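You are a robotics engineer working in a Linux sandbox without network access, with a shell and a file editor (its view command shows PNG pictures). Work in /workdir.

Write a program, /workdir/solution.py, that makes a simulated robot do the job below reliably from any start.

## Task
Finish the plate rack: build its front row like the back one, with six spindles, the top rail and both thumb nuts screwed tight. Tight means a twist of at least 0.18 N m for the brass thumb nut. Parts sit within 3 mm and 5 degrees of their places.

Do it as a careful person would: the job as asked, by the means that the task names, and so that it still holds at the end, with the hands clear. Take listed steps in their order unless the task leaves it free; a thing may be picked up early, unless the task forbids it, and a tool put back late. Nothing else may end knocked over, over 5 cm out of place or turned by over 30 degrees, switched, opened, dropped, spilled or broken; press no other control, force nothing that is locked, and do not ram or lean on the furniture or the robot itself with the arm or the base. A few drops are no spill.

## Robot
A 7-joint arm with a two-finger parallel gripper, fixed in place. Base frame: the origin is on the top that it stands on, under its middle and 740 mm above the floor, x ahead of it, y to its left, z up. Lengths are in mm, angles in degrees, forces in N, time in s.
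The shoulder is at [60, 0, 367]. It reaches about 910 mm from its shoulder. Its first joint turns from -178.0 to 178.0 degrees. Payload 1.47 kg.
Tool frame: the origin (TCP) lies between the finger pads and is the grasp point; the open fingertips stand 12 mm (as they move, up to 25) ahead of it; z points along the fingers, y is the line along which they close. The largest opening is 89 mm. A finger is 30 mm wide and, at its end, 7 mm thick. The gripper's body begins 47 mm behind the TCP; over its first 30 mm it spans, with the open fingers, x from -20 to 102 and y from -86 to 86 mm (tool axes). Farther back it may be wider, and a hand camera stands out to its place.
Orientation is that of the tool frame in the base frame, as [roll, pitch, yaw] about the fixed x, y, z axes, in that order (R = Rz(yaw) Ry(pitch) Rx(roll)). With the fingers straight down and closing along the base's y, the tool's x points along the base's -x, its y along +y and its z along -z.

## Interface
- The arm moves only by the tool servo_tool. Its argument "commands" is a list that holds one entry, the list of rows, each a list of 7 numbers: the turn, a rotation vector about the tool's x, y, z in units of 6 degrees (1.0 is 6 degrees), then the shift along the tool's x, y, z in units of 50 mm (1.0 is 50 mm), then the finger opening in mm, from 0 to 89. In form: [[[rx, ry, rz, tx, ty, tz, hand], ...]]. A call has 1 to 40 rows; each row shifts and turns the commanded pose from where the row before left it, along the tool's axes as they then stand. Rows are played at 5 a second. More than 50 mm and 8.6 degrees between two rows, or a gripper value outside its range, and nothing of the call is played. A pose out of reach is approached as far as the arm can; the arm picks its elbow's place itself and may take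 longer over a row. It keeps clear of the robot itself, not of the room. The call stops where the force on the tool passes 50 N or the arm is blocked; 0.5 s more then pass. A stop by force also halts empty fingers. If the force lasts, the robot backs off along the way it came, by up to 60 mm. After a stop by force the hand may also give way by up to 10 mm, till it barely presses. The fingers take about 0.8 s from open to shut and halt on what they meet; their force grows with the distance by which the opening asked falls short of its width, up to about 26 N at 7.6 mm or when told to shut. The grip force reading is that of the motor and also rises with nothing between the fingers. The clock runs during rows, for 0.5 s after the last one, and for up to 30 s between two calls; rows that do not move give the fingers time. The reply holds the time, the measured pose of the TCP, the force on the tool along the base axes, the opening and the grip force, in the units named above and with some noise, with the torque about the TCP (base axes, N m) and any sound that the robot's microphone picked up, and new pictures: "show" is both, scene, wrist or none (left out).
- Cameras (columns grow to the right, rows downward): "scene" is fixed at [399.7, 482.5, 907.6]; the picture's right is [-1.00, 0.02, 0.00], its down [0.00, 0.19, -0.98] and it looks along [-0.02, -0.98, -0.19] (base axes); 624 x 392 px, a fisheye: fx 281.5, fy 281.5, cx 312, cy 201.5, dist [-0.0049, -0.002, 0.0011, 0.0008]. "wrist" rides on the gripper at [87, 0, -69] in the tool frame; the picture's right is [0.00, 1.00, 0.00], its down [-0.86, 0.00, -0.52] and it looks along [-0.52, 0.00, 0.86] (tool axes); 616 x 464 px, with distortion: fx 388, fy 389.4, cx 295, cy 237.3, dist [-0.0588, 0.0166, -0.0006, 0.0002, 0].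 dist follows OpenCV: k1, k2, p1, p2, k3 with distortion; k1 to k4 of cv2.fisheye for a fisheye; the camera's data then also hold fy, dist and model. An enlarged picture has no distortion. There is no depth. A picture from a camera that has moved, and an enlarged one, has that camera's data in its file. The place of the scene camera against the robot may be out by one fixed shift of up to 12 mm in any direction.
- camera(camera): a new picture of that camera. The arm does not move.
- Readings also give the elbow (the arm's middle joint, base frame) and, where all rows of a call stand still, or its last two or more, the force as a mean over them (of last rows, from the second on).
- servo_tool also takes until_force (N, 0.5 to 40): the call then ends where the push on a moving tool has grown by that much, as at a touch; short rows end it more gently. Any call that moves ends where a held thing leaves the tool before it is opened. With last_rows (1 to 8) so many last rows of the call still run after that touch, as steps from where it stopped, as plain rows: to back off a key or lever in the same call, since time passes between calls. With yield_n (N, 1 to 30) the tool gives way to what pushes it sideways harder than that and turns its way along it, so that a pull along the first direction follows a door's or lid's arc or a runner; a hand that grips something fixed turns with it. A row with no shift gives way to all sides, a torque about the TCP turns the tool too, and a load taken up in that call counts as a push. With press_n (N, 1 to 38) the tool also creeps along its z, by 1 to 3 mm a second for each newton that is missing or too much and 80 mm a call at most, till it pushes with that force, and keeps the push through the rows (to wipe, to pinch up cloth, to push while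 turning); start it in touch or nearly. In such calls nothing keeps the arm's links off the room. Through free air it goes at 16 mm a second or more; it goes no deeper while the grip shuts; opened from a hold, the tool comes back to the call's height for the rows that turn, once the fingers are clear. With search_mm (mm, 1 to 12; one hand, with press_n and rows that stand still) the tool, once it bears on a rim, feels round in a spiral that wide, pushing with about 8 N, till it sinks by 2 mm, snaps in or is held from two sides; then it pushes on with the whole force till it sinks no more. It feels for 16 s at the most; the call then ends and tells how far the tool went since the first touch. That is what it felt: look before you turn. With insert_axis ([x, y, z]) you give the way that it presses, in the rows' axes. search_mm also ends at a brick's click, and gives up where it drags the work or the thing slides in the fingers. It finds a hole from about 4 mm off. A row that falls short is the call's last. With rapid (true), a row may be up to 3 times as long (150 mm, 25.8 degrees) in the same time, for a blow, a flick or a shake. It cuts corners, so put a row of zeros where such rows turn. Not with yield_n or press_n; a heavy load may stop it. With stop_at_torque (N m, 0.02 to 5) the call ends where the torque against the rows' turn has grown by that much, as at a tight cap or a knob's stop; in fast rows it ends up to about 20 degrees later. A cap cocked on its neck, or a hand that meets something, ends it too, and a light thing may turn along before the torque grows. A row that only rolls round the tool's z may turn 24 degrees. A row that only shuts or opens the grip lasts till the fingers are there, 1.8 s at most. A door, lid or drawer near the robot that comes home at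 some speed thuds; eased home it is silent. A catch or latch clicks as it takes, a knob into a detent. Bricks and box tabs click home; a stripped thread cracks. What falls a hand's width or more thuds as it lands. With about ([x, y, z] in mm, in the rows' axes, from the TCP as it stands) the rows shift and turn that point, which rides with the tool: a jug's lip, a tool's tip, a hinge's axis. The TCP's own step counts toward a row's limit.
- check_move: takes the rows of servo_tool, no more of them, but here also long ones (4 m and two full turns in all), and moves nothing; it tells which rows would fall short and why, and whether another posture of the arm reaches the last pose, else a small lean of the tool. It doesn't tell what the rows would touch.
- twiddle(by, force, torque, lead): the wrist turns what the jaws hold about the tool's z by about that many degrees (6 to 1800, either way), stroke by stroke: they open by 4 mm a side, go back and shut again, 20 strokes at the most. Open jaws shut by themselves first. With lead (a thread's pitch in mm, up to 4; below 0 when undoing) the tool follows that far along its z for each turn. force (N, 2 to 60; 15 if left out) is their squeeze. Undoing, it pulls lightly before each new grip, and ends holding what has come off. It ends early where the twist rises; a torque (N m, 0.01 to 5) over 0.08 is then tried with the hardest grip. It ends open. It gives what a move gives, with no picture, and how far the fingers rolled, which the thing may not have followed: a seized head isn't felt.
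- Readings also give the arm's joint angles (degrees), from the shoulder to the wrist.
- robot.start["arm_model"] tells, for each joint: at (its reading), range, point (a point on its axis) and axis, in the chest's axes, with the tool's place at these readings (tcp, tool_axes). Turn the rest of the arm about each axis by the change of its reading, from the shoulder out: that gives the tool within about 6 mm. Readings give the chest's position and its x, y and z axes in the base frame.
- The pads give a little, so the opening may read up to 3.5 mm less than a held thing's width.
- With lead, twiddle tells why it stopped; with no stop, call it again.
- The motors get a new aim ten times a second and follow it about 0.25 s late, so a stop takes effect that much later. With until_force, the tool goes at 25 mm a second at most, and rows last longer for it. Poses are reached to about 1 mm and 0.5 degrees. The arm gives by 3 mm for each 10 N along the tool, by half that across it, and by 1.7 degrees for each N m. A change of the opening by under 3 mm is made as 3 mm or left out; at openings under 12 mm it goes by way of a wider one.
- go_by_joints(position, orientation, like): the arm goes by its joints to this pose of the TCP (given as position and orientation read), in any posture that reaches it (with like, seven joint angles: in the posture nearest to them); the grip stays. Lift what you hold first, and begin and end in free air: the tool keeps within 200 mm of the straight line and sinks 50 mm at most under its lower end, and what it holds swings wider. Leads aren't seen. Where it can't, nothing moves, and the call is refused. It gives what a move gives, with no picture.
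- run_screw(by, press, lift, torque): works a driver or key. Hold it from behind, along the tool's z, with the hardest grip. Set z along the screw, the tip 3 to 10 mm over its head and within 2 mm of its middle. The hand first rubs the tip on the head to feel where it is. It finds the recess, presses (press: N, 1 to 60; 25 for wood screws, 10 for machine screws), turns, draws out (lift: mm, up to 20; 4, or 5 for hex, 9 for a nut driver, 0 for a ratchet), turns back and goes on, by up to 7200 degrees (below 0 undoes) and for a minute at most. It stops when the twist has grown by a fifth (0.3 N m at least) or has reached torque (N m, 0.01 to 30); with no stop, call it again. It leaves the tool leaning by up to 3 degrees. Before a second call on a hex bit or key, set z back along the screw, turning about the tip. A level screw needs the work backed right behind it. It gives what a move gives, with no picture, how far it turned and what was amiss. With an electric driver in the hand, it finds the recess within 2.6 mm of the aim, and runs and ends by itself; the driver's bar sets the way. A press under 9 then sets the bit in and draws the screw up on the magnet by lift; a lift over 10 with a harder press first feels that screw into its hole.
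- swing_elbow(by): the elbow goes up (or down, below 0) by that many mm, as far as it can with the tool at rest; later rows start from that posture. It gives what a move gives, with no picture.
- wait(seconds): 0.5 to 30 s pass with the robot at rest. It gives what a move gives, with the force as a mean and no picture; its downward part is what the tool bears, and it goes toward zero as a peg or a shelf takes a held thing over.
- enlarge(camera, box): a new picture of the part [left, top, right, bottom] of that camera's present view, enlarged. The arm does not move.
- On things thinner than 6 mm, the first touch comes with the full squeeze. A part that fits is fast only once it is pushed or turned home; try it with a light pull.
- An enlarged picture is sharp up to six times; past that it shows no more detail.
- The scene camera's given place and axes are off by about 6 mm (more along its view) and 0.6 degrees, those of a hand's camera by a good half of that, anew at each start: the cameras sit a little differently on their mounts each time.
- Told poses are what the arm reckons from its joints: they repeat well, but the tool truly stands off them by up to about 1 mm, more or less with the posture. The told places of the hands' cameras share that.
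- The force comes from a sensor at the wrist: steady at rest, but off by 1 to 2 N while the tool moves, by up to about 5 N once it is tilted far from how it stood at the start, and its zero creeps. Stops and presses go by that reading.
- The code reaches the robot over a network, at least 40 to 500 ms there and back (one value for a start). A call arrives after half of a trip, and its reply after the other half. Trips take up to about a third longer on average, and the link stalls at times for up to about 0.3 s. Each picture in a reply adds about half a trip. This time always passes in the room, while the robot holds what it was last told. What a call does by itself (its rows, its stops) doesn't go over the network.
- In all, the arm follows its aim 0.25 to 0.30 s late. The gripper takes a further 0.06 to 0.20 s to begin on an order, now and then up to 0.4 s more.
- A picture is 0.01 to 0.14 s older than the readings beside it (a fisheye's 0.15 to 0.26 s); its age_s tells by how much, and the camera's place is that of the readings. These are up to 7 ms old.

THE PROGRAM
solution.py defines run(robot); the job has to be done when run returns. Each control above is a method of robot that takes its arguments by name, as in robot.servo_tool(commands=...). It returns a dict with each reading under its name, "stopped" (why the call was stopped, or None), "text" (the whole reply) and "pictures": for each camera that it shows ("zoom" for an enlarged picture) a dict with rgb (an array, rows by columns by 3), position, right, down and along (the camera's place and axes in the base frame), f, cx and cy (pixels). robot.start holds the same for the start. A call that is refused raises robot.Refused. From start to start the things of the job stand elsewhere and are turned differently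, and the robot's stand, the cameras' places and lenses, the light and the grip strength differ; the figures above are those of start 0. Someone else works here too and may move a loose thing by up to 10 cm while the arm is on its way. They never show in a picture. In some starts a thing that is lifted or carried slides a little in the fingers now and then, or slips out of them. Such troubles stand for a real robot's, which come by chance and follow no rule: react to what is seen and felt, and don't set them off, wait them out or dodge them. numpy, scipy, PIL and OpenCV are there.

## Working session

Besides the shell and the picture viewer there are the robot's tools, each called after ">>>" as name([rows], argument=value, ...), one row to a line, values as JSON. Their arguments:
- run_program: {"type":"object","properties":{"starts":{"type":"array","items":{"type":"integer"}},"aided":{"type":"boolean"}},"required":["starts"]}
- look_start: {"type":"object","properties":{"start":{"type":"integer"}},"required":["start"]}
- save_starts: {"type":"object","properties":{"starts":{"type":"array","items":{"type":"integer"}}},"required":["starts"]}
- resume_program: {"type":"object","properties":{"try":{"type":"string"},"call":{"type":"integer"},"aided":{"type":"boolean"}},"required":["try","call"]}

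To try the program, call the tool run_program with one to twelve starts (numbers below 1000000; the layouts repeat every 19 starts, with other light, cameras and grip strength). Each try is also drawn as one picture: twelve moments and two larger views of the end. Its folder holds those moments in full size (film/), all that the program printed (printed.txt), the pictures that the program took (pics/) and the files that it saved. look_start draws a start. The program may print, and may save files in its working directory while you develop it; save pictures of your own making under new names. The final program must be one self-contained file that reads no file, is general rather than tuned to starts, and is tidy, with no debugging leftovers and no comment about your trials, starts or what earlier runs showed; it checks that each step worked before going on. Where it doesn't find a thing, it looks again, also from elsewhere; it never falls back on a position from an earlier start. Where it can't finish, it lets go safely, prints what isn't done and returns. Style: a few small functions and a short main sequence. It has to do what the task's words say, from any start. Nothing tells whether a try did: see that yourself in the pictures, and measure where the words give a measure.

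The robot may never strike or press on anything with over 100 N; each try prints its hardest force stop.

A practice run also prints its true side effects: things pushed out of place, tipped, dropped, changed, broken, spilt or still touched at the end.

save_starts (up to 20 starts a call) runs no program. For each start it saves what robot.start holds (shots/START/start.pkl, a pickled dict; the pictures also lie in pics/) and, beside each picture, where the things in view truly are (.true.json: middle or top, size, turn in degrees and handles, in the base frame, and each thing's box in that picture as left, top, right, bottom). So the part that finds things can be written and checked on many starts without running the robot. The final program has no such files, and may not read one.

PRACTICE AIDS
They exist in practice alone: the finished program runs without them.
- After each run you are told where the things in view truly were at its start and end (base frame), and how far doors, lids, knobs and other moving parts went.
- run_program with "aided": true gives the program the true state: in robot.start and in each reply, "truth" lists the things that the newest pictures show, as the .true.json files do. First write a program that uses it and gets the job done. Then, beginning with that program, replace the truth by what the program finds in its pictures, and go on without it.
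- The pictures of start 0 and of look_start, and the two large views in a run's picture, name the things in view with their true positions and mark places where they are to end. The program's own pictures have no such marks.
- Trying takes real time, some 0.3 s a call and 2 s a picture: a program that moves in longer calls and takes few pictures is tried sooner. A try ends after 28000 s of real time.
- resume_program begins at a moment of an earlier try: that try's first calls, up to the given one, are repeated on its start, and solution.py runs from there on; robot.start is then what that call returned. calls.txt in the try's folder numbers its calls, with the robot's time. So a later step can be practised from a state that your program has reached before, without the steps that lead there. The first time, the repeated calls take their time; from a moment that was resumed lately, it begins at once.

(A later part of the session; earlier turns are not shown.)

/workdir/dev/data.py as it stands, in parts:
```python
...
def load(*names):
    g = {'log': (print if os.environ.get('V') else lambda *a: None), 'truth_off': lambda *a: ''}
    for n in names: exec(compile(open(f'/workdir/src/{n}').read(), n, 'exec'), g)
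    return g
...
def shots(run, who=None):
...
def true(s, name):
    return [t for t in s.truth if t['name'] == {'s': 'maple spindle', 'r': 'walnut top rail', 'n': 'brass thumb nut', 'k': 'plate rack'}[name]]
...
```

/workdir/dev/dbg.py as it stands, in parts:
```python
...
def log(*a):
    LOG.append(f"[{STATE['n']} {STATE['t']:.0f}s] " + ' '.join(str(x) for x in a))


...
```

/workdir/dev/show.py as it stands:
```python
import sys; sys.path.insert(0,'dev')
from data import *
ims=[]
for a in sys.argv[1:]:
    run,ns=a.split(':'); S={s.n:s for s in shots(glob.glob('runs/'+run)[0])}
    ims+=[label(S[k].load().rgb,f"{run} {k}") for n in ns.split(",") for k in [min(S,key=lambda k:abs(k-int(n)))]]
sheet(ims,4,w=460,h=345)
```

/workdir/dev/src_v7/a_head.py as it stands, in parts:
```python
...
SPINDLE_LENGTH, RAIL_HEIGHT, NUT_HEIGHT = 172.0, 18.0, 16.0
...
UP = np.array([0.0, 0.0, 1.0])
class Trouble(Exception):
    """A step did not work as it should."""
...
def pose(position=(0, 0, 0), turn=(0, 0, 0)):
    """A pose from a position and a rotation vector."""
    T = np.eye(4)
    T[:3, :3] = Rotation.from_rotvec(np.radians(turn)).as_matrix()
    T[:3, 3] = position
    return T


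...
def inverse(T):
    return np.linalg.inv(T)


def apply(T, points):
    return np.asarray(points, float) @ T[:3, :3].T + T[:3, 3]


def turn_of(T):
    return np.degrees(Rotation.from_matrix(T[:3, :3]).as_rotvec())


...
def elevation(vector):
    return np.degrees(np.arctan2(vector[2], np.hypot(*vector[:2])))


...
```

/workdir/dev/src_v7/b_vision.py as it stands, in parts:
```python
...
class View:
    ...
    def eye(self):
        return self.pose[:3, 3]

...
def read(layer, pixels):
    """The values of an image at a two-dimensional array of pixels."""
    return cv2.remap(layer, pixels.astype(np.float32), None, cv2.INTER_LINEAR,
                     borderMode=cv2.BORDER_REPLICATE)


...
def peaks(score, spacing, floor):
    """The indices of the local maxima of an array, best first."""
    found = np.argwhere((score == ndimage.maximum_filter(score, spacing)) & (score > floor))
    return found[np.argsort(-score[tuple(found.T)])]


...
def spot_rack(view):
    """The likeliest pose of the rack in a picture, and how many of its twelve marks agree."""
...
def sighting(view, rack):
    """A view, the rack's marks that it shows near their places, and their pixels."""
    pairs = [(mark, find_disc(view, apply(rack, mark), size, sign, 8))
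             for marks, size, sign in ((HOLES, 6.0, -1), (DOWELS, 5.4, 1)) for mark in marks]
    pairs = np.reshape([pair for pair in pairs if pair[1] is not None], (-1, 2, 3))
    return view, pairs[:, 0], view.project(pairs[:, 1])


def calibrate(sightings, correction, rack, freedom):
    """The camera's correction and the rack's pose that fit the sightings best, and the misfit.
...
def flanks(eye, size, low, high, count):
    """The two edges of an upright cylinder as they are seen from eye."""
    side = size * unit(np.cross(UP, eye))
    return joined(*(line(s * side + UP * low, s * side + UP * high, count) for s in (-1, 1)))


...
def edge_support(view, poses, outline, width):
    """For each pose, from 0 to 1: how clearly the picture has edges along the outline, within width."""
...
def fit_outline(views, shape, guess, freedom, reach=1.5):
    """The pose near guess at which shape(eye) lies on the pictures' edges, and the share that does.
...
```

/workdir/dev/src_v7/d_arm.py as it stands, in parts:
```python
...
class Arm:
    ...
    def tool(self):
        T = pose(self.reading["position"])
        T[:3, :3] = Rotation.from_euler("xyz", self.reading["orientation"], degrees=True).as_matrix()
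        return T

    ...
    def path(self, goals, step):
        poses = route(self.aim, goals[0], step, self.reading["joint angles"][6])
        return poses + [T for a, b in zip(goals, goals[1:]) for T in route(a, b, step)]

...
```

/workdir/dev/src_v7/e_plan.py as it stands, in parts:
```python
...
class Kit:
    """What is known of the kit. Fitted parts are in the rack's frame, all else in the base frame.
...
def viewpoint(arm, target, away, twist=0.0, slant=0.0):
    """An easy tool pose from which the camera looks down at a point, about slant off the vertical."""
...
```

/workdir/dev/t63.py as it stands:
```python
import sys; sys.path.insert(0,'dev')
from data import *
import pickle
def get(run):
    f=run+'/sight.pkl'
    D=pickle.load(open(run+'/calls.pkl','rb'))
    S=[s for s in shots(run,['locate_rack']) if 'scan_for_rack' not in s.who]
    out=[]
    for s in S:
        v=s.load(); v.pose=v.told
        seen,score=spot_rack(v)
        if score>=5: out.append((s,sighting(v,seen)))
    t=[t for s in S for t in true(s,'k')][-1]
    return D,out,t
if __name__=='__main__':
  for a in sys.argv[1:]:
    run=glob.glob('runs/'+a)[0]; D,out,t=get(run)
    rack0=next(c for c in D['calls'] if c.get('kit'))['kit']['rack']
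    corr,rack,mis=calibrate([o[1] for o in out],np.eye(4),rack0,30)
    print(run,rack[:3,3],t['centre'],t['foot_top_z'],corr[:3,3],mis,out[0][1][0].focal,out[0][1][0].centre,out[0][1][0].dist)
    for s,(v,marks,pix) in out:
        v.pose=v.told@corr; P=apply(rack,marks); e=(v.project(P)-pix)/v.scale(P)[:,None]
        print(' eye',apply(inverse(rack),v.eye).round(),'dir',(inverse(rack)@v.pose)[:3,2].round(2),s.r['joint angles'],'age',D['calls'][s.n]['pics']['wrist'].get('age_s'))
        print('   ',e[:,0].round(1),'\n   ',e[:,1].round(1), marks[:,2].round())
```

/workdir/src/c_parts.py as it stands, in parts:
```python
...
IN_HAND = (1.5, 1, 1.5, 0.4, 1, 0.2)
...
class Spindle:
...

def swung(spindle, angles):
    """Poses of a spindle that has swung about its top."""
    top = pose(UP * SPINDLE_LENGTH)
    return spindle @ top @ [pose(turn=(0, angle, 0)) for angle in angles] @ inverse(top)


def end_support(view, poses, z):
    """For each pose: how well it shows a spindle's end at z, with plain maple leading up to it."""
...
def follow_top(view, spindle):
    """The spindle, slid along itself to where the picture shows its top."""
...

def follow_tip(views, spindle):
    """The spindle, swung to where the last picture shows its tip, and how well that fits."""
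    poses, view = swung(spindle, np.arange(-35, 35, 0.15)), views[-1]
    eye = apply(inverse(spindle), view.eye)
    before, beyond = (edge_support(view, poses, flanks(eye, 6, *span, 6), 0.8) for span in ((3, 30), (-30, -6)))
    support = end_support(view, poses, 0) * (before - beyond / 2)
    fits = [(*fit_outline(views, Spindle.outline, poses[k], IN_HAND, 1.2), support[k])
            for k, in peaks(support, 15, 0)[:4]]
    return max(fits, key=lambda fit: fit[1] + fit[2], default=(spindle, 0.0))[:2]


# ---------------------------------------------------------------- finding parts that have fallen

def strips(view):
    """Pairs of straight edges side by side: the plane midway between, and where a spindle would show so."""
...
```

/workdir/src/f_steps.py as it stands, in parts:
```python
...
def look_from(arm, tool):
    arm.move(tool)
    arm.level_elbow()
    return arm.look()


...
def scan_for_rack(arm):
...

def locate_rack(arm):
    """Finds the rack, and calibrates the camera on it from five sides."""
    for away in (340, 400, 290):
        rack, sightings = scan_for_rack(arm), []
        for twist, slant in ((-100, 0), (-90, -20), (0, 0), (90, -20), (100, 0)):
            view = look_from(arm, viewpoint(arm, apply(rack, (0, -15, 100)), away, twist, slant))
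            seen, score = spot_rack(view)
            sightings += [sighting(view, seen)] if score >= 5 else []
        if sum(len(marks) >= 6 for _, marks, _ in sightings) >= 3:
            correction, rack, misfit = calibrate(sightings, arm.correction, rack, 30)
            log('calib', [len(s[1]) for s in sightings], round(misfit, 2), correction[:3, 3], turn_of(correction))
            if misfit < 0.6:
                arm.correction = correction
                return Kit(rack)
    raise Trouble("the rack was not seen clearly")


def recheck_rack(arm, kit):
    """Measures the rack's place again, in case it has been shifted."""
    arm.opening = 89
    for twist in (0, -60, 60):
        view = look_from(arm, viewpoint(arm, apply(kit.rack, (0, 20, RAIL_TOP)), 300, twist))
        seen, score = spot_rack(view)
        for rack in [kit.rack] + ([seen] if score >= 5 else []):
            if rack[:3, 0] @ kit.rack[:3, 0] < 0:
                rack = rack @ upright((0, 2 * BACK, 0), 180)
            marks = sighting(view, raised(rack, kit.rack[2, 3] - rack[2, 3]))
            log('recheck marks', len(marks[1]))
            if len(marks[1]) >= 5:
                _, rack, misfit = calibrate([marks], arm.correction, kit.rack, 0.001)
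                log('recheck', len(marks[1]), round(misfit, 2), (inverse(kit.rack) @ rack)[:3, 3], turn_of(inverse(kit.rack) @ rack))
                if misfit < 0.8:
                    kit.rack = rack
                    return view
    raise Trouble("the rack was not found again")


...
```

View /workdir/pics/m.png

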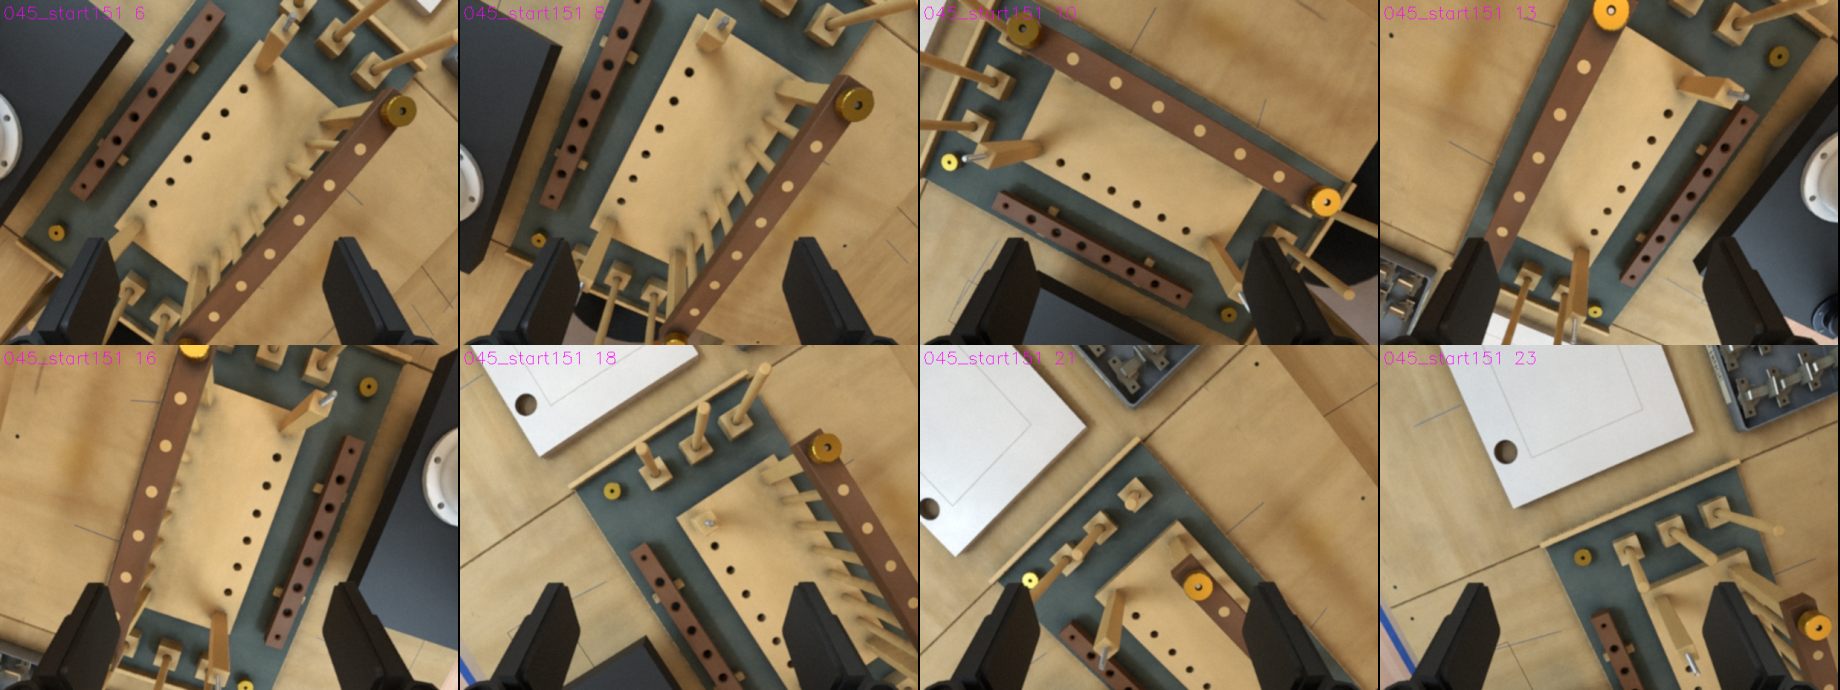

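```bash
cd /workdir; cat > dev/t64.py <<'E'
import sys; sys.path.insert(0,'dev')
from t63 import *
for run in sorted(sum([glob.glob('runs/'+a) for a in sys.argv[1:]],[])):
    D,out,t=get(run); T=np.array([*t['centre'][:2],t['foot_top_z'][0]])
    rack0=next(c for c in D['calls'] if c.get('kit'))['kit']['rack']
    S=[s for s in shots(run,['locate_rack']) if 'scan_for_rack' not in s.who]
    sg=[o[1] for o in out]
    corr,rack,mis=calibrate(sg,np.eye(4),rack0,30)
    e1=(rack[:3,3]-T).round(1); z1=corr[2,3]
    views=[s.load() for s in S]
    for v in views: v.pose=v.told@corr
    sg2=[sighting(v,rack) for v in views]
    corr2,rack2,mis2=calibrate(sg2,np.eye(4),rack,30)
    dirs=np.array([v.pose[:3,2] for v in views])
    print(run[5:],int(run.split('start')[1])%19,e1,round(mis,2),'->',(rack2[:3,3]-T).round(1),round(mis2,2),[len(s[1]) for s in sg],[len(s[1]) for s in sg2],'slants',np.degrees(np.arccos(-dirs[:,2])).round())
E
OMP_NUM_THREADS=1 python dev/t64.py '045*' '042*'
```

```text
042_start116 2 [ 1.5  1.2 -0.4] 0.11 -> [ 1.5  1.2 -0.4] 0.11 [12, 12, 12, 10, 10] [12, 12, 12, 10, 10] slants [ 8. 20.  8. 20.  8.]
042_start122 8 [ 0.8 -0.4  0.4] 0.09 -> [ 0.8 -0.4  0.4] 0.09 [11, 12, 12, 11, 12] [11, 12, 12, 11, 12] slants [ 8. 20.  8. 20.  8.]
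042_start125 11 [ 1.3 -0.1 -0.3] 0.07 -> [ 1.3 -0.1 -0.3] 0.07 [12, 11, 11, 11, 11] [12, 11, 11, 11, 11] slants [ 0. 20.  0. 20.  0.]
042_start130 16 [-0.8  0.  -0. ] 0.12 -> [-0.8  0.  -0. ] 0.12 [11, 10, 11, 11, 11] [11, 10, 11, 11, 11] slants [ 0. 20.  0. 21.  1.]
042_start132 18 [-0.9 -0.5 -1.3] 0.14 -> [-0.9 -0.5 -1.3] 0.14 [9, 11, 12, 10, 10] [9, 11, 12, 10, 10] slants [ 8. 20.  9. 20.  8.]
042_start134 1 [ 0.6 -0.5  0. ] 0.09 -> [ 0.6 -0.5  0. ] 0.09 [10, 12, 10, 12, 12] [10, 12, 10, 12, 12] slants [ 1. 20.  1. 21.  1.]
045_start140 7 [-1.1 -0.7  0.8] 0.15 -> [-1.1 -0.7  0.8] 0.15 [8, 8, 11, 11, 8] [8, 8, 11, 11, 8] slants [ 0. 20.  8. 20.  0.]
045_start141 8 [-0.  -0.1 -0.9] 0.12 -> [-0.  -0.1 -0.9] 0.12 [12, 12, 12, 10, 11] [12, 12, 12, 10, 11] slants [ 8. 20.  8. 20.  8.]
045_start142 9 [-1.   1.  -0.6] 0.12 -> [-1.   1.  -0.6] 0.12 [12, 10, 11, 10, 11] [12, 10, 11, 10, 11] slants [ 0. 20.  8. 20.  0.]
045_start143 10 [-0.2  0.5 -0.8] 0.09 -> [-0.2  0.5 -0.8] 0.09 [10, 10, 11, 11, 11] [10, 10, 11, 11, 11] slants [ 0. 20.  8. 20.  0.]
045_start144 11 [-0.  -0.2 -0.2] 0.11 -> [-0.  -0.2 -0.1] 0.11 [11, 11, 11, 11, 11] [11, 11, 11, 11, 11] slants [ 0. 20.  8. 20.  0.]
045_start145 12 [ 0.3 -0.4  0.2] 0.12 -> [ 0.3 -0.4  0.2] 0.12 [11, 12, 11, 12, 12] [11, 12, 11, 12, 12] slants [ 0. 20.  0. 20.  0.]
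045_start146 13 [0.5 0.1 1.4] 0.14 -> [0.5 0.1 1.4] 0.14 [10, 10, 11, 11, 10] [10, 10, 11, 11, 10] slants [ 1. 21.  8. 20.  0.]
045_start147 14 [ 0.4  0.1 -0.4] 0.12 -> [ 0.4  0.1 -0.4] 0.12 [11, 10, 11, 11, 11] [11, 10, 11, 11, 11] slants [ 0. 20.  8. 20.  0.]
045_start148 15 [ 0.7 -0.   1. ] 0.18 -> [ 0.7 -0.   1. ] 0.18 [10, 12, 11, 12, 12] [10, 12, 11, 12, 12] slants [ 8. 20.  0. 20.  0.]
045_start149 16 [-0.3  0.5 -0. ] 0.06 -> [-0.3  0.5 -0. ] 0.06 [11, 11, 11, 11, 11] [11, 11, 11, 11, 11] slants [ 0. 20.  8. 20.  0.]
045_start150 17 [ 0.8 -0.7  0.1] 0.26 -> [ 0.8 -0.7  0.1] 0.27 [11, 11, 11, 11, 11] [11, 11, 11, 11, 11] slants [ 1. 20.  8. 20.  0.]
045_start151 18 [-0.8  0.2 -4.3] 0.19 -> [-0.7  0.3 -0.5] 0.13 [12, 12, 12, 9, 11] [12, 12, 12, 10, 11] slants [ 8. 20.  9. 20.  9.]
```

```bash
cd /workdir; python - <<'E'
p='src/f_steps.py'; s=open(p).read()
old=s[s.index('def locate_rack'):s.index('def recheck_rack')]
new='''def locate_rack(arm):
    """Finds the rack, and calibrates the camera on it from five sides.

    The marks are first told apart in each view by itself, and then by all views together."""
    for away in (340, 400, 290):
        rack = scan_for_rack(arm)
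        views = [look_from(arm, viewpoint(arm, apply(rack, (0, -15, 100)), away, *side))
                 for side in ((-100, 0), (-90, -20), (0, 0), (90, -20), (100, 0))]
        sightings = [sighting(view, seen) for view in views for seen, score in [spot_rack(view)] if score >= 5]
        if sum(len(marks) >= 6 for _, marks, _ in sightings) < 3:
            continue
        correction, rack, _ = calibrate(sightings, arm.correction, rack, 30)
        for view in views:
            view.pose = view.told @ correction
        sightings = [sighting(view, rack) for view in views]
        if sum(len(marks) >= 6 for _, marks, _ in sightings) < 4:
            continue
        correction, rack, misfit = calibrate(sightings, arm.correction, rack, 30)
        log('calib', [len(s[1]) for s in sightings], round(misfit, 2), correction[:3, 3], turn_of(correction))
        if misfit < 0.6:
            arm.correction = correction
            return Kit(rack)
    raise Trouble("the rack was not seen clearly")


'''
s=s.replace(old,new)
open(p,'w').write(s)
E
awk -F'[][ ]' '$2>345 && $2<400' runs/045_start147/log.txt | cut -c1-200; rm -f pics/m.png; python dev/show.py '045_start147:372,379,383,386,390,394'
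```

```text
[346 583s] held spindle 0.57 [0.4] [ 0.1 -0.  -0.4] true-seen [ 25.4   3.9 -30.7] tilt 0
[347 583s] socket 0.49 [-0.2 -1.5 -0. ]
[350 594s] lowered spindle False -6.0 [0.5, 0.2, -0.1]
[354 598s] held spindle 0.59 [0.4] [-0.  -0.2 -0.4] true-seen [ 23.4   3.9 -31.1] tilt 0
[355 598s] socket 0.49 [ 0.1  1.1 -0. ]
[361 614s] lowered spindle False -6.1 [0.4, 0.1, 0.4]
[365 618s] held spindle 0.56 [0.4] [ 0.4 -0.2 -0. ] true-seen [ 24.9   5.1 -31.3] tilt 0
[366 626s] felt 17.3
[369 627s] felt spindle [53. 42. 53.] 11.6 [ 1.1 -0.2 -0.2] true-seen [ 25.3   5.8 -30.9] tilt 0
[373 632s] held spindle 0.65 [0.4] [ 0.2 -0.  -0.2] true-seen [ 22.7   2.6 -32. ] tilt 0
[374 632s] socket 0.59 [-7.9  5.8  0. ]
[376 639s]   ! servo_tool ['play', 'feel_down', 'lower_into'] stopped in row 14: the held thing left the tool; the commanded pose is now the measured on {} [375.3, -244.6, 175.8] 0.0 
[376 639s] TROUBLE the fingers are empty [ 91. -73. 162.] [('spindle', [155.0, -25.0, 28.0], 123, 90), ('rail', [-1.0, -155.0, 19.0], 0, 0), ('nut', [-258.0, -159.0, 8.0], 103, 0), ('nut', [239.0, -15
[380 647s] recheck marks 5
[380 647s] recheck 5 0.03 [-0.2  0.3 -0. ] [0. 0. 0.]
[395 670s] standing 0.21 [ 0.1 -0.3 -0. ] true-seen [42.3  0.8  0.4] tilt 0
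[395 670s] HOLE filled
```

View /workdir/pics/m.png

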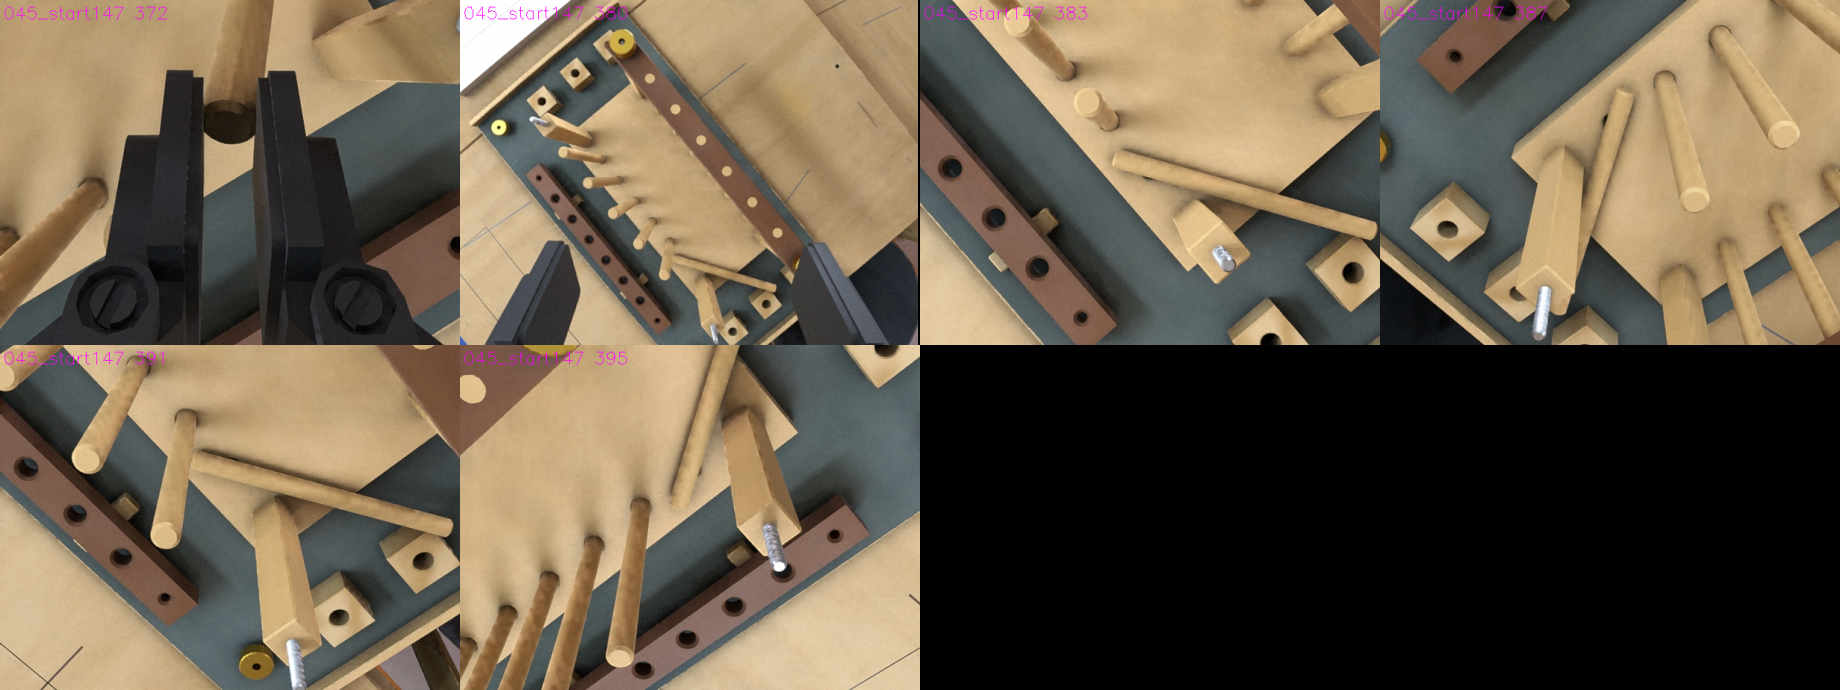

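```bash
cd /workdir; awk -F'[][ ]' '$2>238 && $2<347' runs/045_start147/log.txt | cut -c1-200; python - <<'E'
import pickle,sys,numpy as np
sys.path.insert(0,'dev')
from data import apply,inverse
D=pickle.load(open('runs/045_start147/calls.pkl','rb'))
for c in D['calls'][262:300]:
    r=c['r']; R=inverse(c['kit']['rack'])
    ts=[(apply(R,t['centre']).round().tolist(),t['tilt']) for t in r.get('truth',[]) if 'spindle' in t['name'] and abs(apply(R,t['centre'])[2]-90)>2 and apply(R,t['centre'])[0]>70]
    print(c['n'],c['name'],c['who'][:3],apply(R,r['position']).round() if 'position' in r else '',ts)
E
```

```text
[239 396s] HOLE free
[241 398s] option spindle 0 0.01 r 416.0 lean -0.0 roll -0.0 at [  2.  -3. 131.] span 344.0 [ 0. 35. -7.]
[244 402s] hover spindle 0.62 [-0.3  0.1  0. ]
[255 419s] SLID 2 [  0.  -0. -36.] [36. 39. 48.] [-73.5   0.2 -19.8] true-seen [ 22.1 -30.7  -7.8] tilt 2
[270 440s] held spindle 0.32 [0.] [ 0.1 -0.1 -0.4] true-seen [-32.7 -24.2  10.8] tilt 30
[271 447s] felt 19.8
[274 449s] felt spindle [25. 44. 48.] 8.0 [-43.2   1.    5.3] true-seen [ 19.9 -12.2 -34.7] tilt 0
[278 454s] held spindle 0.56 [0.5] [-1.1  0.6 -0.3] true-seen [ 30.1   5.  -31.8] tilt 0
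[282 464s] felt spindle [43. 31. 44.] 7.2 [ 1.8  0.5 -0.4] true-seen [ 31.7   6.8 -31.6] tilt 0
[283 464s] socket 0.58 [-9.5  0.  -0. ]
[287 476s] lowered spindle False -6.5 [0.2, 0.4, 0.4]
[291 480s] held spindle 0.54 [0.3] [ 1.2 -0.  -1.2] true-seen [ 32.4   7.3 -30.4] tilt 0
[292 480s] socket 0.56 [-9. 11.  0.]
[295 491s] lowered spindle False -6.0 [0.1, 0.4, 0.1]
[299 495s] held spindle 0.52 [0.2] [ 1.  -0.1 -0.3] true-seen [ 30.3   6.6 -31.2] tilt 0
[300 495s] socket 0.41 [ 1.5 -1.2  0. ]
[302 504s] lowered spindle False -6.2 [0.0, 0.6, 0.4]
[306 508s] held spindle 0.51 [0.2] [0.9 0.  0.2] true-seen [ 31.7   6.3 -31.2] tilt 0
[310 518s] felt spindle [42. 45. 50.] 10.0 [-7.2 -0.  -0.1] true-seen [ 30.9   0.3 -30.9] tilt 1
[314 523s] SLID 0 [  0.    0.  -45.6] [52. 44. 50.] [ 0.5  0.1 -0.2] true-seen [ 29.3   7.3 -31.7] tilt 0
[315 523s] held spindle 0.6 [0.4] [ 0.5 -0.1 -0.4] true-seen [ 29.4   7.4 -31.5] tilt 0
[316 523s] socket 0.45 [-0.2 -0.4  0. ]
[319 535s] lowered spindle False -6.9 [0.0, 0.5, 0.3]
[323 539s] held spindle 0.62 [0.4] [ 0.1 -0.1 -0.4] true-seen [ 30.9   8.  -31.2] tilt 0
[324 539s] socket 0.57 [-6.2  1.1  0. ]
[327 550s] lowered spindle False -6.2 [0.3, 0.2, 0.3]
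[331 554s] held spindle 0.59 [0.4] [-0.   0.  -0.6] true-seen [ 31.4   8.6 -30.6] tilt 0
[335 564s] felt spindle [49. 45. 50.] 10.4 [-0.1  0.2 -0.2] true-seen [ 31.5   8.6 -31.2] tilt 0
[336 564s] socket 0.62 [-6.7  4.6  0. ]
[342 579s] lowered spindle False -7.2 [0.3, 0.6, 0.4]
[346 583s] held spindle 0.57 [0.4] [ 0.1 -0.  -0.4] true-seen [ 25.4   3.9 -30.7] tilt 0
262 servo_tool ['play', 'move', 'carry_spindle'] [146.  -8. 224.] [([173.0, 33.0, 130.0], 26)]
263 enlarge ['zoom', 'see_gap', 'watch_spindle']  [([173.0, 33.0, 130.0], 26)]
264 servo_tool ['play', 'move', 'carry_spindle'] [100. -10. 225.] [([137.0, 26.0, 132.0], 29)]
265 enlarge ['zoom', 'see_gap', 'watch_spindle']  [([138.0, 26.0, 132.0], 29)]
266 servo_tool ['play', 'move', 'carry_spindle'] [ 87. -43. 224.] [([127.0, -9.0, 132.0], 30)]
267 enlarge ['zoom', 'see_gap', 'watch_spindle']  [([127.0, -9.0, 132.0], 30)]
268 servo_tool ['play', 'move', 'carry_spindle'] [ 88. -64. 224.] [([127.0, -30.0, 132.0], 30)]
269 enlarge ['zoom', 'see_gap', 'watch_spindle']  [([127.0, -30.0, 132.0], 30)]
270 enlarge ['zoom', 'measure_spindle', 'measure_held']  [([127.0, -30.0, 132.0], 30)]
271 servo_tool ['play', 'feel_down', 'feel_spindle'] [ 87. -64. 191.] [([128.0, -29.0, 99.0], 30)]
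272 servo_tool ['play', 'move', 'lift'] [ 87. -64. 205.] [([127.0, -29.0, 113.0], 30)]
273 enlarge ['zoom', 'see_gap', 'feel_spindle']  [([128.0, -30.0, 113.0], 30)]
274 enlarge ['zoom', 'see_length', 'feel_spindle']  [([128.0, -30.0, 113.0], 30)]
275 servo_tool ['play', 'move', 'lift'] [ 87. -64. 200.] [([127.0, -30.0, 108.0], 30)]
276 servo_tool ['play', 'move', 'seat'] [ 87. -64. 202.] [([139.0, -11.0, 126.0], 44)]
277 enlarge ['zoom', 'see_gap', 'watch_spindle']  [([139.0, -11.0, 126.0], 44)]
278 enlarge ['zoom', 'measure_spindle', 'measure_held']  [([139.0, -11.0, 126.0], 44)]
279 servo_tool ['play', 'feel_down', 'feel_spindle'] [ 88. -63. 168.] []
280 servo_tool ['play', 'move', 'lift'] [ 88. -63. 202.] [([139.0, -10.0, 126.0], 44)]
281 enlarge ['zoom', 'see_gap', 'feel_spindle']  [([139.0, -10.0, 126.0], 44)]
282 enlarge ['zoom', 'see_length', 'feel_spindle']  [([139.0, -10.0, 126.0], 44)]
283 enlarge ['zoom', 'measure_socket', 'seat']  [([139.0, -10.0, 126.0], 44)]
284 servo_tool ['play', 'move', 'place'] [100. -69. 193.] [([151.0, -17.0, 116.0], 43)]
285 servo_tool ['play', 'move', 'place'] [ 99. -69. 192.] [([150.0, -17.0, 115.0], 43)]
286 servo_tool ['play', 'move', 'place'] [ 99. -69. 193.] [([150.0, -18.0, 116.0], 43)]
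287 servo_tool ['play', 'feel_down', 'lower_into'] [ 99. -70. 164.] [([151.0, -18.0, 87.0], 43)]
288 servo_tool ['play', 'move', 'lift'] [100. -70. 203.] [([151.0, -18.0, 125.0], 43)]
289 servo_tool ['play', 'move', 'seat'] [ 89. -62. 202.] [([140.0, -10.0, 125.0], 43)]
290 enlarge ['zoom', 'see_gap', 'watch_spindle']  [([140.0, -10.0, 125.0], 43)]
291 enlarge ['zoom', 'measure_spindle', 'measure_held']  [([140.0, -10.0, 125.0], 43)]
292 enlarge ['zoom', 'measure_socket', 'seat']  [([140.0, -10.0, 125.0], 43)]
293 servo_tool ['play', 'move', 'place'] [100. -66. 194.] [([150.0, -15.0, 115.0], 42)]
294 servo_tool ['play', 'move', 'place'] [101. -67. 193.] [([151.0, -16.0, 114.0], 42)]
295 servo_tool ['play', 'feel_down', 'lower_into'] [100. -67. 166.] [([151.0, -17.0, 87.0], 42)]
296 servo_tool ['play', 'move', 'lift'] [101. -67. 204.] [([151.0, -17.0, 125.0], 42)]
297 servo_tool ['play', 'move', 'seat'] [ 87. -61. 204.] [([138.0, -11.0, 124.0], 42)]
298 enlarge ['zoom', 'see_gap', 'watch_spindle']  [([138.0, -11.0, 125.0], 42)]
299 enlarge ['zoom', 'measure_spindle', 'measure_held']  [([138.0, -11.0, 125.0], 42)]
```

```bash
cd /workdir; python - <<'E'
import pickle,sys,numpy as np
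sys.path.insert(0,'dev')
from data import apply,inverse
D=pickle.load(open('runs/045_start147/calls.pkl','rb'))
for c in D['calls'][246:262]:
    r=c['r']; R=inverse(c['kit']['rack'])
    ts=[(apply(R,t['centre']).round().tolist(),t['tilt']) for t in r.get('truth',[]) if 'spindle' in t['name'] and apply(R,t['centre'])[0]>70]
    print(c['n'],c['name'],c['who'][:3],apply(R,r['position']).round() if 'position' in r else '',r.get('orientation'),ts)
E
rm -f pics/m.png; python dev/show.py '045_start147:250,252,254,255,257,269,273,274,278,282'; cat dev/t49.py | head -60
```

```text
246 servo_tool ['play', 'move', 'place'] [242.  62. 207.] [179.9, -0.3, -59.2] [([240.0, 65.0, 86.0], 0)]
247 servo_tool ['play', 'move', 'place'] [242.  61. 208.] [179.9, -0.3, -59.2] [([240.0, 65.0, 86.0], 0)]
248 servo_tool ['play', 'feel_down', 'close_on'] [243.  61. 155.] [179.9, -0.3, -59.2] [([240.0, 65.0, 86.0], 0)]
249 servo_tool ['play', 'grip', 'close_on'] [242.  62. 156.] [179.9, -0.3, -59.2] [([240.0, 65.0, 86.0], 0)]
250 enlarge ['zoom', 'see_gap', 'carry_spindle']  None [([240.0, 65.0, 86.0], 0)]
251 servo_tool ['play', 'move', 'lift'] [242.  61. 192.] [179.9, -0.3, -59.2] [([240.0, 65.0, 122.0], 0)]
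252 enlarge ['zoom', 'see_gap', 'watch_spindle']  None [([240.0, 65.0, 122.0], 0)]
253 servo_tool ['play', 'move', 'carry_spindle'] [216.  25. 192.] [179.8, -0.4, -50.6] [([216.0, 30.0, 86.0], 3)]
254 enlarge ['zoom', 'see_gap', 'watch_spindle']  None [([215.0, 30.0, 86.0], 2)]
255 enlarge ['zoom', 'see_length', 'watch_spindle']  None [([215.0, 30.0, 86.0], 2)]
256 servo_tool ['play', 'move', 'lift'] [215.  25. 212.] [179.8, -0.4, -50.6] [([215.0, 30.0, 106.0], 2)]
257 enlarge ['zoom', 'see_gap', 'watch_spindle']  None [([215.0, 30.0, 106.0], 2)]
258 servo_tool ['play', 'move', 'carry_spindle'] [206.  13. 217.] [179.8, -8.9, -73.4] [([204.0, 32.0, 112.0], 10)]
259 enlarge ['zoom', 'see_gap', 'watch_spindle']  None [([204.0, 32.0, 112.0], 10)]
260 servo_tool ['play', 'move', 'carry_spindle'] [191.  -7. 224.] [180.0, -23.8, -113.2] [([213.0, 33.0, 128.0], 25)]
261 enlarge ['zoom', 'see_gap', 'watch_spindle']  None [([213.0, 33.0, 128.0], 25)]
import sys; sys.path.insert(0,'/workdir/dev'); from data import *
def cases():
    out=[]
    for run in sorted(glob.glob('runs/032_*')):
        ex=pickle.load(open(run+'/calls.pkl','rb'))['extra']
        for s in shots(run,['watch_spindle']):
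            if s.n in ex and 'see_gap' in s.who and not ex[s.n][2]: out.append((s,s.tool@ex[s.n][0],ex[s.n][1]))
    s={s.n:s for s in shots('runs/030_start46')}
    t=min(true(s[45],'s'),key=lambda t:np.linalg.norm(np.array(t['centre'][:2])-s[45].tool[:2,3])); T0=upright((*t['centre'][:2],t['foot_top_z'][0]),heading(s[45].tool[:3,1])+90)
    out.append((s[47],s[47].tool@between_pads(inverse(s[45].tool)@T0,Spindle)@pose(-UP*36.3),36.3))
    return out
def unslid():
    out=[]
    for run in sorted(glob.glob('runs/030_*')+glob.glob('runs/028_*')):
        for s in shots(run,['watch_spindle'])[::4]:
            if 'see_gap' not in s.who: continue
            t=min(true(s,'s'),key=lambda t:np.linalg.norm(np.array(t['centre'][:2])-s.tool[:2,3]))
            T=upright(np.array(t['centre'])-UP*86,heading(s.tool[:3,1])+90)
            if t['tilt']<1: out.append((s,T,0))
    return out
def score(cs,f):
    bad=[]
    for i,(s,T,sl) in enumerate(cs):
        e=(inverse(T)@f(s.load(),T@pose(UP*sl)))[2,3]
        if abs(e)>4: bad.append((i,round(sl),round(e)))
    return bad
if __name__=='__main__':
    cs=cases() if sys.argv[1]=='s' else unslid(); b=score(cs,follow_top); print(len(b),len(cs),b)
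```

View /workdir/pics/m.png

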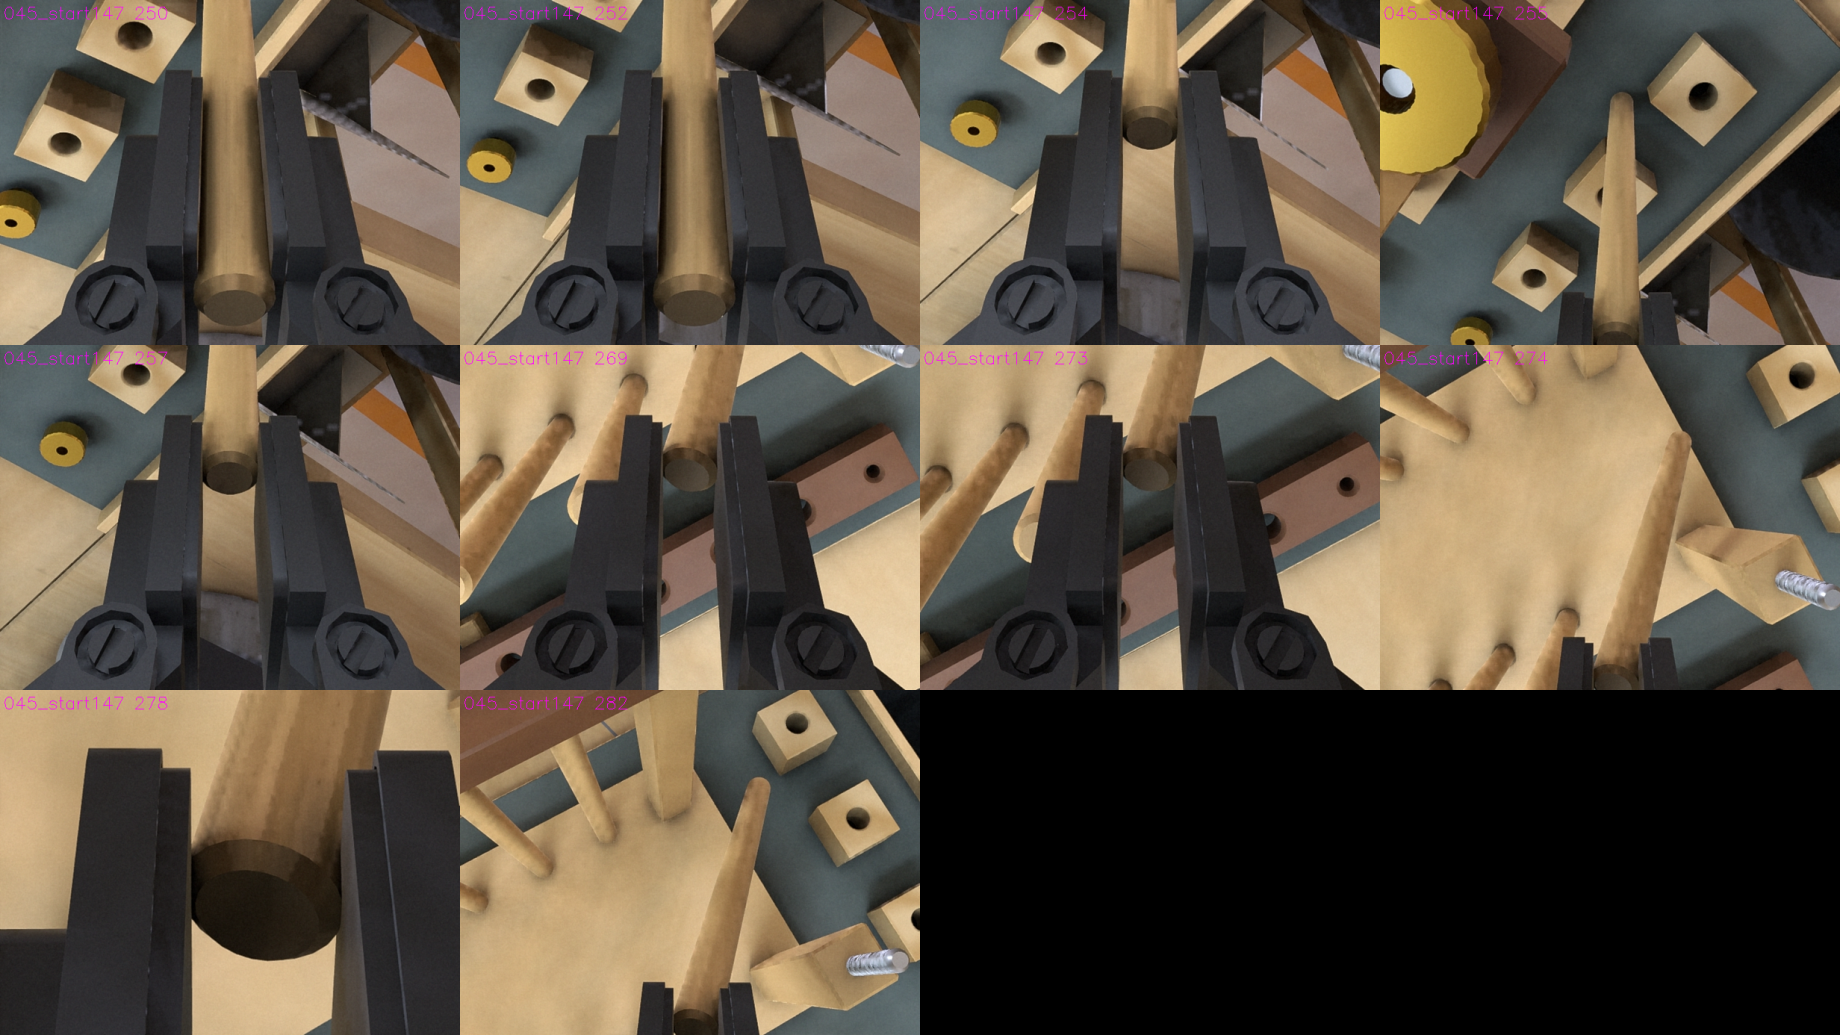

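```bash
cd /workdir; grep -H "SLID" runs/03[15]*/log.txt runs/04[25]*/log.txt | grep -v "042_start125\|042_start134\|031_start102" | cut -c6-170
```

```text
031_start107/log.txt:[214 260s] SLID 1 [ -0.   -0.  -13.2] [32. 42. 43.] [ -1.    0.6 -12.9] true-seen [-1.1 -0.3 -1.8] tilt 0
031_start110/log.txt:[196 251s] SLID 1 [  0.  -0. -10.] [37. 49. 53.] [ -0.7  -0.1 -10.6] true-seen [-2.3 -0.8 -3.1] tilt 0
035_start127/log.txt:[61 97s] SLID 1 [ 0.   0.  -3.2] [54. 69. 70.] [ 2.5 -0.3 -3. ] true-seen [0.2 0.1 0.4] tilt 0
045_start147/log.txt:[255 419s] SLID 2 [  0.  -0. -36.] [36. 39. 48.] [-73.5   0.2 -19.8] true-seen [ 22.1 -30.7  -7.8] tilt 2
045_start147/log.txt:[314 523s] SLID 0 [  0.    0.  -45.6] [52. 44. 50.] [ 0.5  0.1 -0.2] true-seen [ 29.3   7.3 -31.7] tilt 0
```

```bash
cd /workdir; cat > dev/t65.py <<'E'
import sys; sys.path.insert(0,'/workdir/dev'); from data import *
import pickle,os
def cases():
    out=[]
    for run in sorted(glob.glob('runs/03[0-5]_*')+glob.glob('runs/04[25]_*')):
        if any(k in run for k in ('042_start125','042_start134','031_start102')): continue
        try: S=shots(run,['watch_spindle','feel_spindle'])
        except Exception: continue
        for a,b in zip(S,S[1:]):
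            if 'see_gap' in a.who and 'see_length' in b.who and b.n==a.n+1 and b.truth:
                c=[t for t in true(b,'s') if 55<np.linalg.norm(np.array(t['centre'])-b.tool[:3,3])<115 and abs(apply(inverse(b.tool),t['centre'])[1])<22]
                if len(c)>=1:
                    t=min(c,key=lambda t:abs(apply(inverse(b.tool),t['centre'])[1])); out.append((a,b,t))
    return out
def test(f,cs,verbose=False):
    errs=[]
    for a,b,t in cs:
        g=min(Spindle.grips,key=lambda g:abs(g[2,0]-b.tool[2,0])); before=b.tool@inverse(g)
        views=[a.load(),b.load()]
        slid=follow_top(views[0],before)
        T,share=f(views,slid)
        e=np.linalg.norm(apply(T,UP*86)-t['centre']); errs.append(e)
        if verbose or e>7: print('  ',b.run[5:],b.n,'slide',(inverse(before)@slid)[2,3].round(),'share',round(share,2),'err',(apply(T,UP*86)-t['centre']).round(),'tilt',t['tilt'],'est',round(90-elevation(T[:3,2])))
    errs=np.array(errs); print(len(errs),'bad',(errs>7).sum(),'median',np.median(errs).round(1))
def swung2(spindle,turns):
    top=pose(UP*SPINDLE_LENGTH); return spindle@top@[pose(turn=t) for t in turns]@inverse(top)
def new(views,spindle):
    view=views[-1]; eye=apply(inverse(spindle),view.eye)
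    side=np.arange(-15,15.1,0.2); poses=swung2(spindle,np.outer(side,(1,0,0)))
    sup=edge_support(view,poses,flanks(eye,6,50,140,12),0.8)*np.where(abs(side)<0.5,1.3,1)
    spindle=poses[np.argmax(sup)]
    angles=np.arange(-35,35,0.15); poses=swung(spindle,angles)
    before,beyond=(edge_support(view,poses,flanks(eye,6,*span,6),0.8) for span in ((3,30),(-30,-6)))
    support=end_support(view,poses,0)*(before-beyond/2)
    fits=[(*fit_outline(views,Spindle.outline,poses[k],IN_HAND,1.2),support[k]-abs(angles[k])/P) for k, in peaks(support,15,0)[:4]]
    return max(fits,key=lambda fit:fit[1]+fit[2],default=(spindle,0.0))[:2]
if __name__=='__main__':
    cs=cases()
    print('old'); test(follow_tip,cs)
    for P in (1e9,250): print('new',P); test(new,cs)
E
OMP_NUM_THREADS=1 python dev/t65.py
```

```text
old
   031_start107 223 slide 0.0 share 0.37 err [ 2.  1. 14.] tilt 0 est 1
   045_start147 255 slide -35.0 share 0.48 err [-22.  30.   8.] tilt 2 est 25
   045_start147 274 slide 0.0 share 0.44 err [50. 53. 20.] tilt 30 est 8
   045_start147 282 slide -34.0 share 0.29 err [ 49.  54. -32.] tilt 44 est 1
   045_start147 310 slide -41.0 share 0.36 err [ 48.  52. -35.] tilt 41 est 1
   045_start147 314 slide -46.0 share 0.38 err [ 48.  53. -42.] tilt 43 est 0
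   045_start147 335 slide -27.0 share 0.41 err [ 48.  52. -24.] tilt 42 est 4
   045_start147 369 slide -46.0 share 0.47 err [ 43.  51. -39.] tilt 41 est 2
22 bad 8 median 3.2
new 1000000000.0
   031_start107 223 slide 0.0 share 0.39 err [ 2.  1. 14.] tilt 0 est 1
   045_start147 274 slide 0.0 share 0.4 err [41. 49. 20.] tilt 30 est 5
   045_start147 282 slide -34.0 share 0.45 err [ 48.  52. -32.] tilt 44 est 3
   045_start147 310 slide -41.0 share 0.46 err [ 49.  52. -35.] tilt 41 est 0
   045_start147 314 slide -46.0 share 0.25 err [ 36.  52. -41.] tilt 43 est 9
   045_start147 335 slide -27.0 share 0.45 err [ 48.  52. -23.] tilt 42 est 4
   045_start147 369 slide -46.0 share 0.32 err [ 23.  36. -35.] tilt 41 est 18
22 bad 7 median 2.7
new 250
   031_start107 223 slide 0.0 share 0.39 err [ 2.  1. 14.] tilt 0 est 1
   045_start147 274 slide 0.0 share 0.4 err [41. 49. 20.] tilt 30 est 5
   045_start147 282 slide -34.0 share 0.45 err [ 48.  52. -32.] tilt 44 est 3
   045_start147 310 slide -41.0 share 0.46 err [ 49.  52. -35.] tilt 41 est 0
   045_start147 314 slide -46.0 share 0.25 err [ 36.  52. -41.] tilt 43 est 9
   045_start147 335 slide -27.0 share 0.45 err [ 48.  52. -23.] tilt 42 est 4
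   045_start147 369 slide -46.0 share 0.32 err [ 23.  36. -35.] tilt 41 est 18
22 bad 7 median 2.7
```

```bash
cd /workdir; python - <<'E'
p='src/c_parts.py'; s=open(p).read()
s=s.replace('''def swung(spindle, angles):
    """Poses of a spindle that has swung about its top."""
    top = pose(UP * SPINDLE_LENGTH)
    return spindle @ top @ [pose(turn=(0, angle, 0)) for angle in angles] @ inverse(top)
''','''def swung(spindle, angles, axis=(0, 1, 0)):
    """Poses of a spindle that has swung about its top."""
    top = pose(UP * SPINDLE_LENGTH)
    return spindle @ top @ [pose(turn=turn) for turn in np.outer(angles, axis)] @ inverse(top)
''')
old=s[s.index('def follow_tip'):s.index('# ---------------------------------------------------------------- finding parts that have fallen')]
new='''def follow_tip(views, spindle):
    """The spindle, swung to where the last picture shows its sides and its tip, and how well that fits."""
    view, sideways, angles = views[-1], np.arange(-15, 15.1, 0.2), np.arange(-35, 35, 0.15)
    eye, poses = apply(inverse(spindle), view.eye), swung(spindle, sideways, (1, 0, 0))
    support = edge_support(view, poses, flanks(eye, 6, 50, 140, 12), 0.8) * np.where(abs(sideways) < 0.5, 1.3, 1)
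    poses = swung(poses[np.argmax(support)], angles)
    before, beyond = (edge_support(view, poses, flanks(eye, 6, *span, 6), 0.8) for span in ((3, 30), (-30, -6)))
    support = end_support(view, poses, 0) * (before - beyond / 2)
    fits = [(*fit_outline(views, Spindle.outline, poses[k], IN_HAND, 1.2), support[k] - abs(angles[k]) / 250)
            for k, in peaks(support, 15, 0)[:4]]
    return max(fits, key=lambda fit: fit[1] + fit[2], default=(spindle, 0.0))[:2]


'''
s=s.replace(old,new)
open(p,'w').write(s)
E
dev/build.sh
```

```text
1715 solution.py
```

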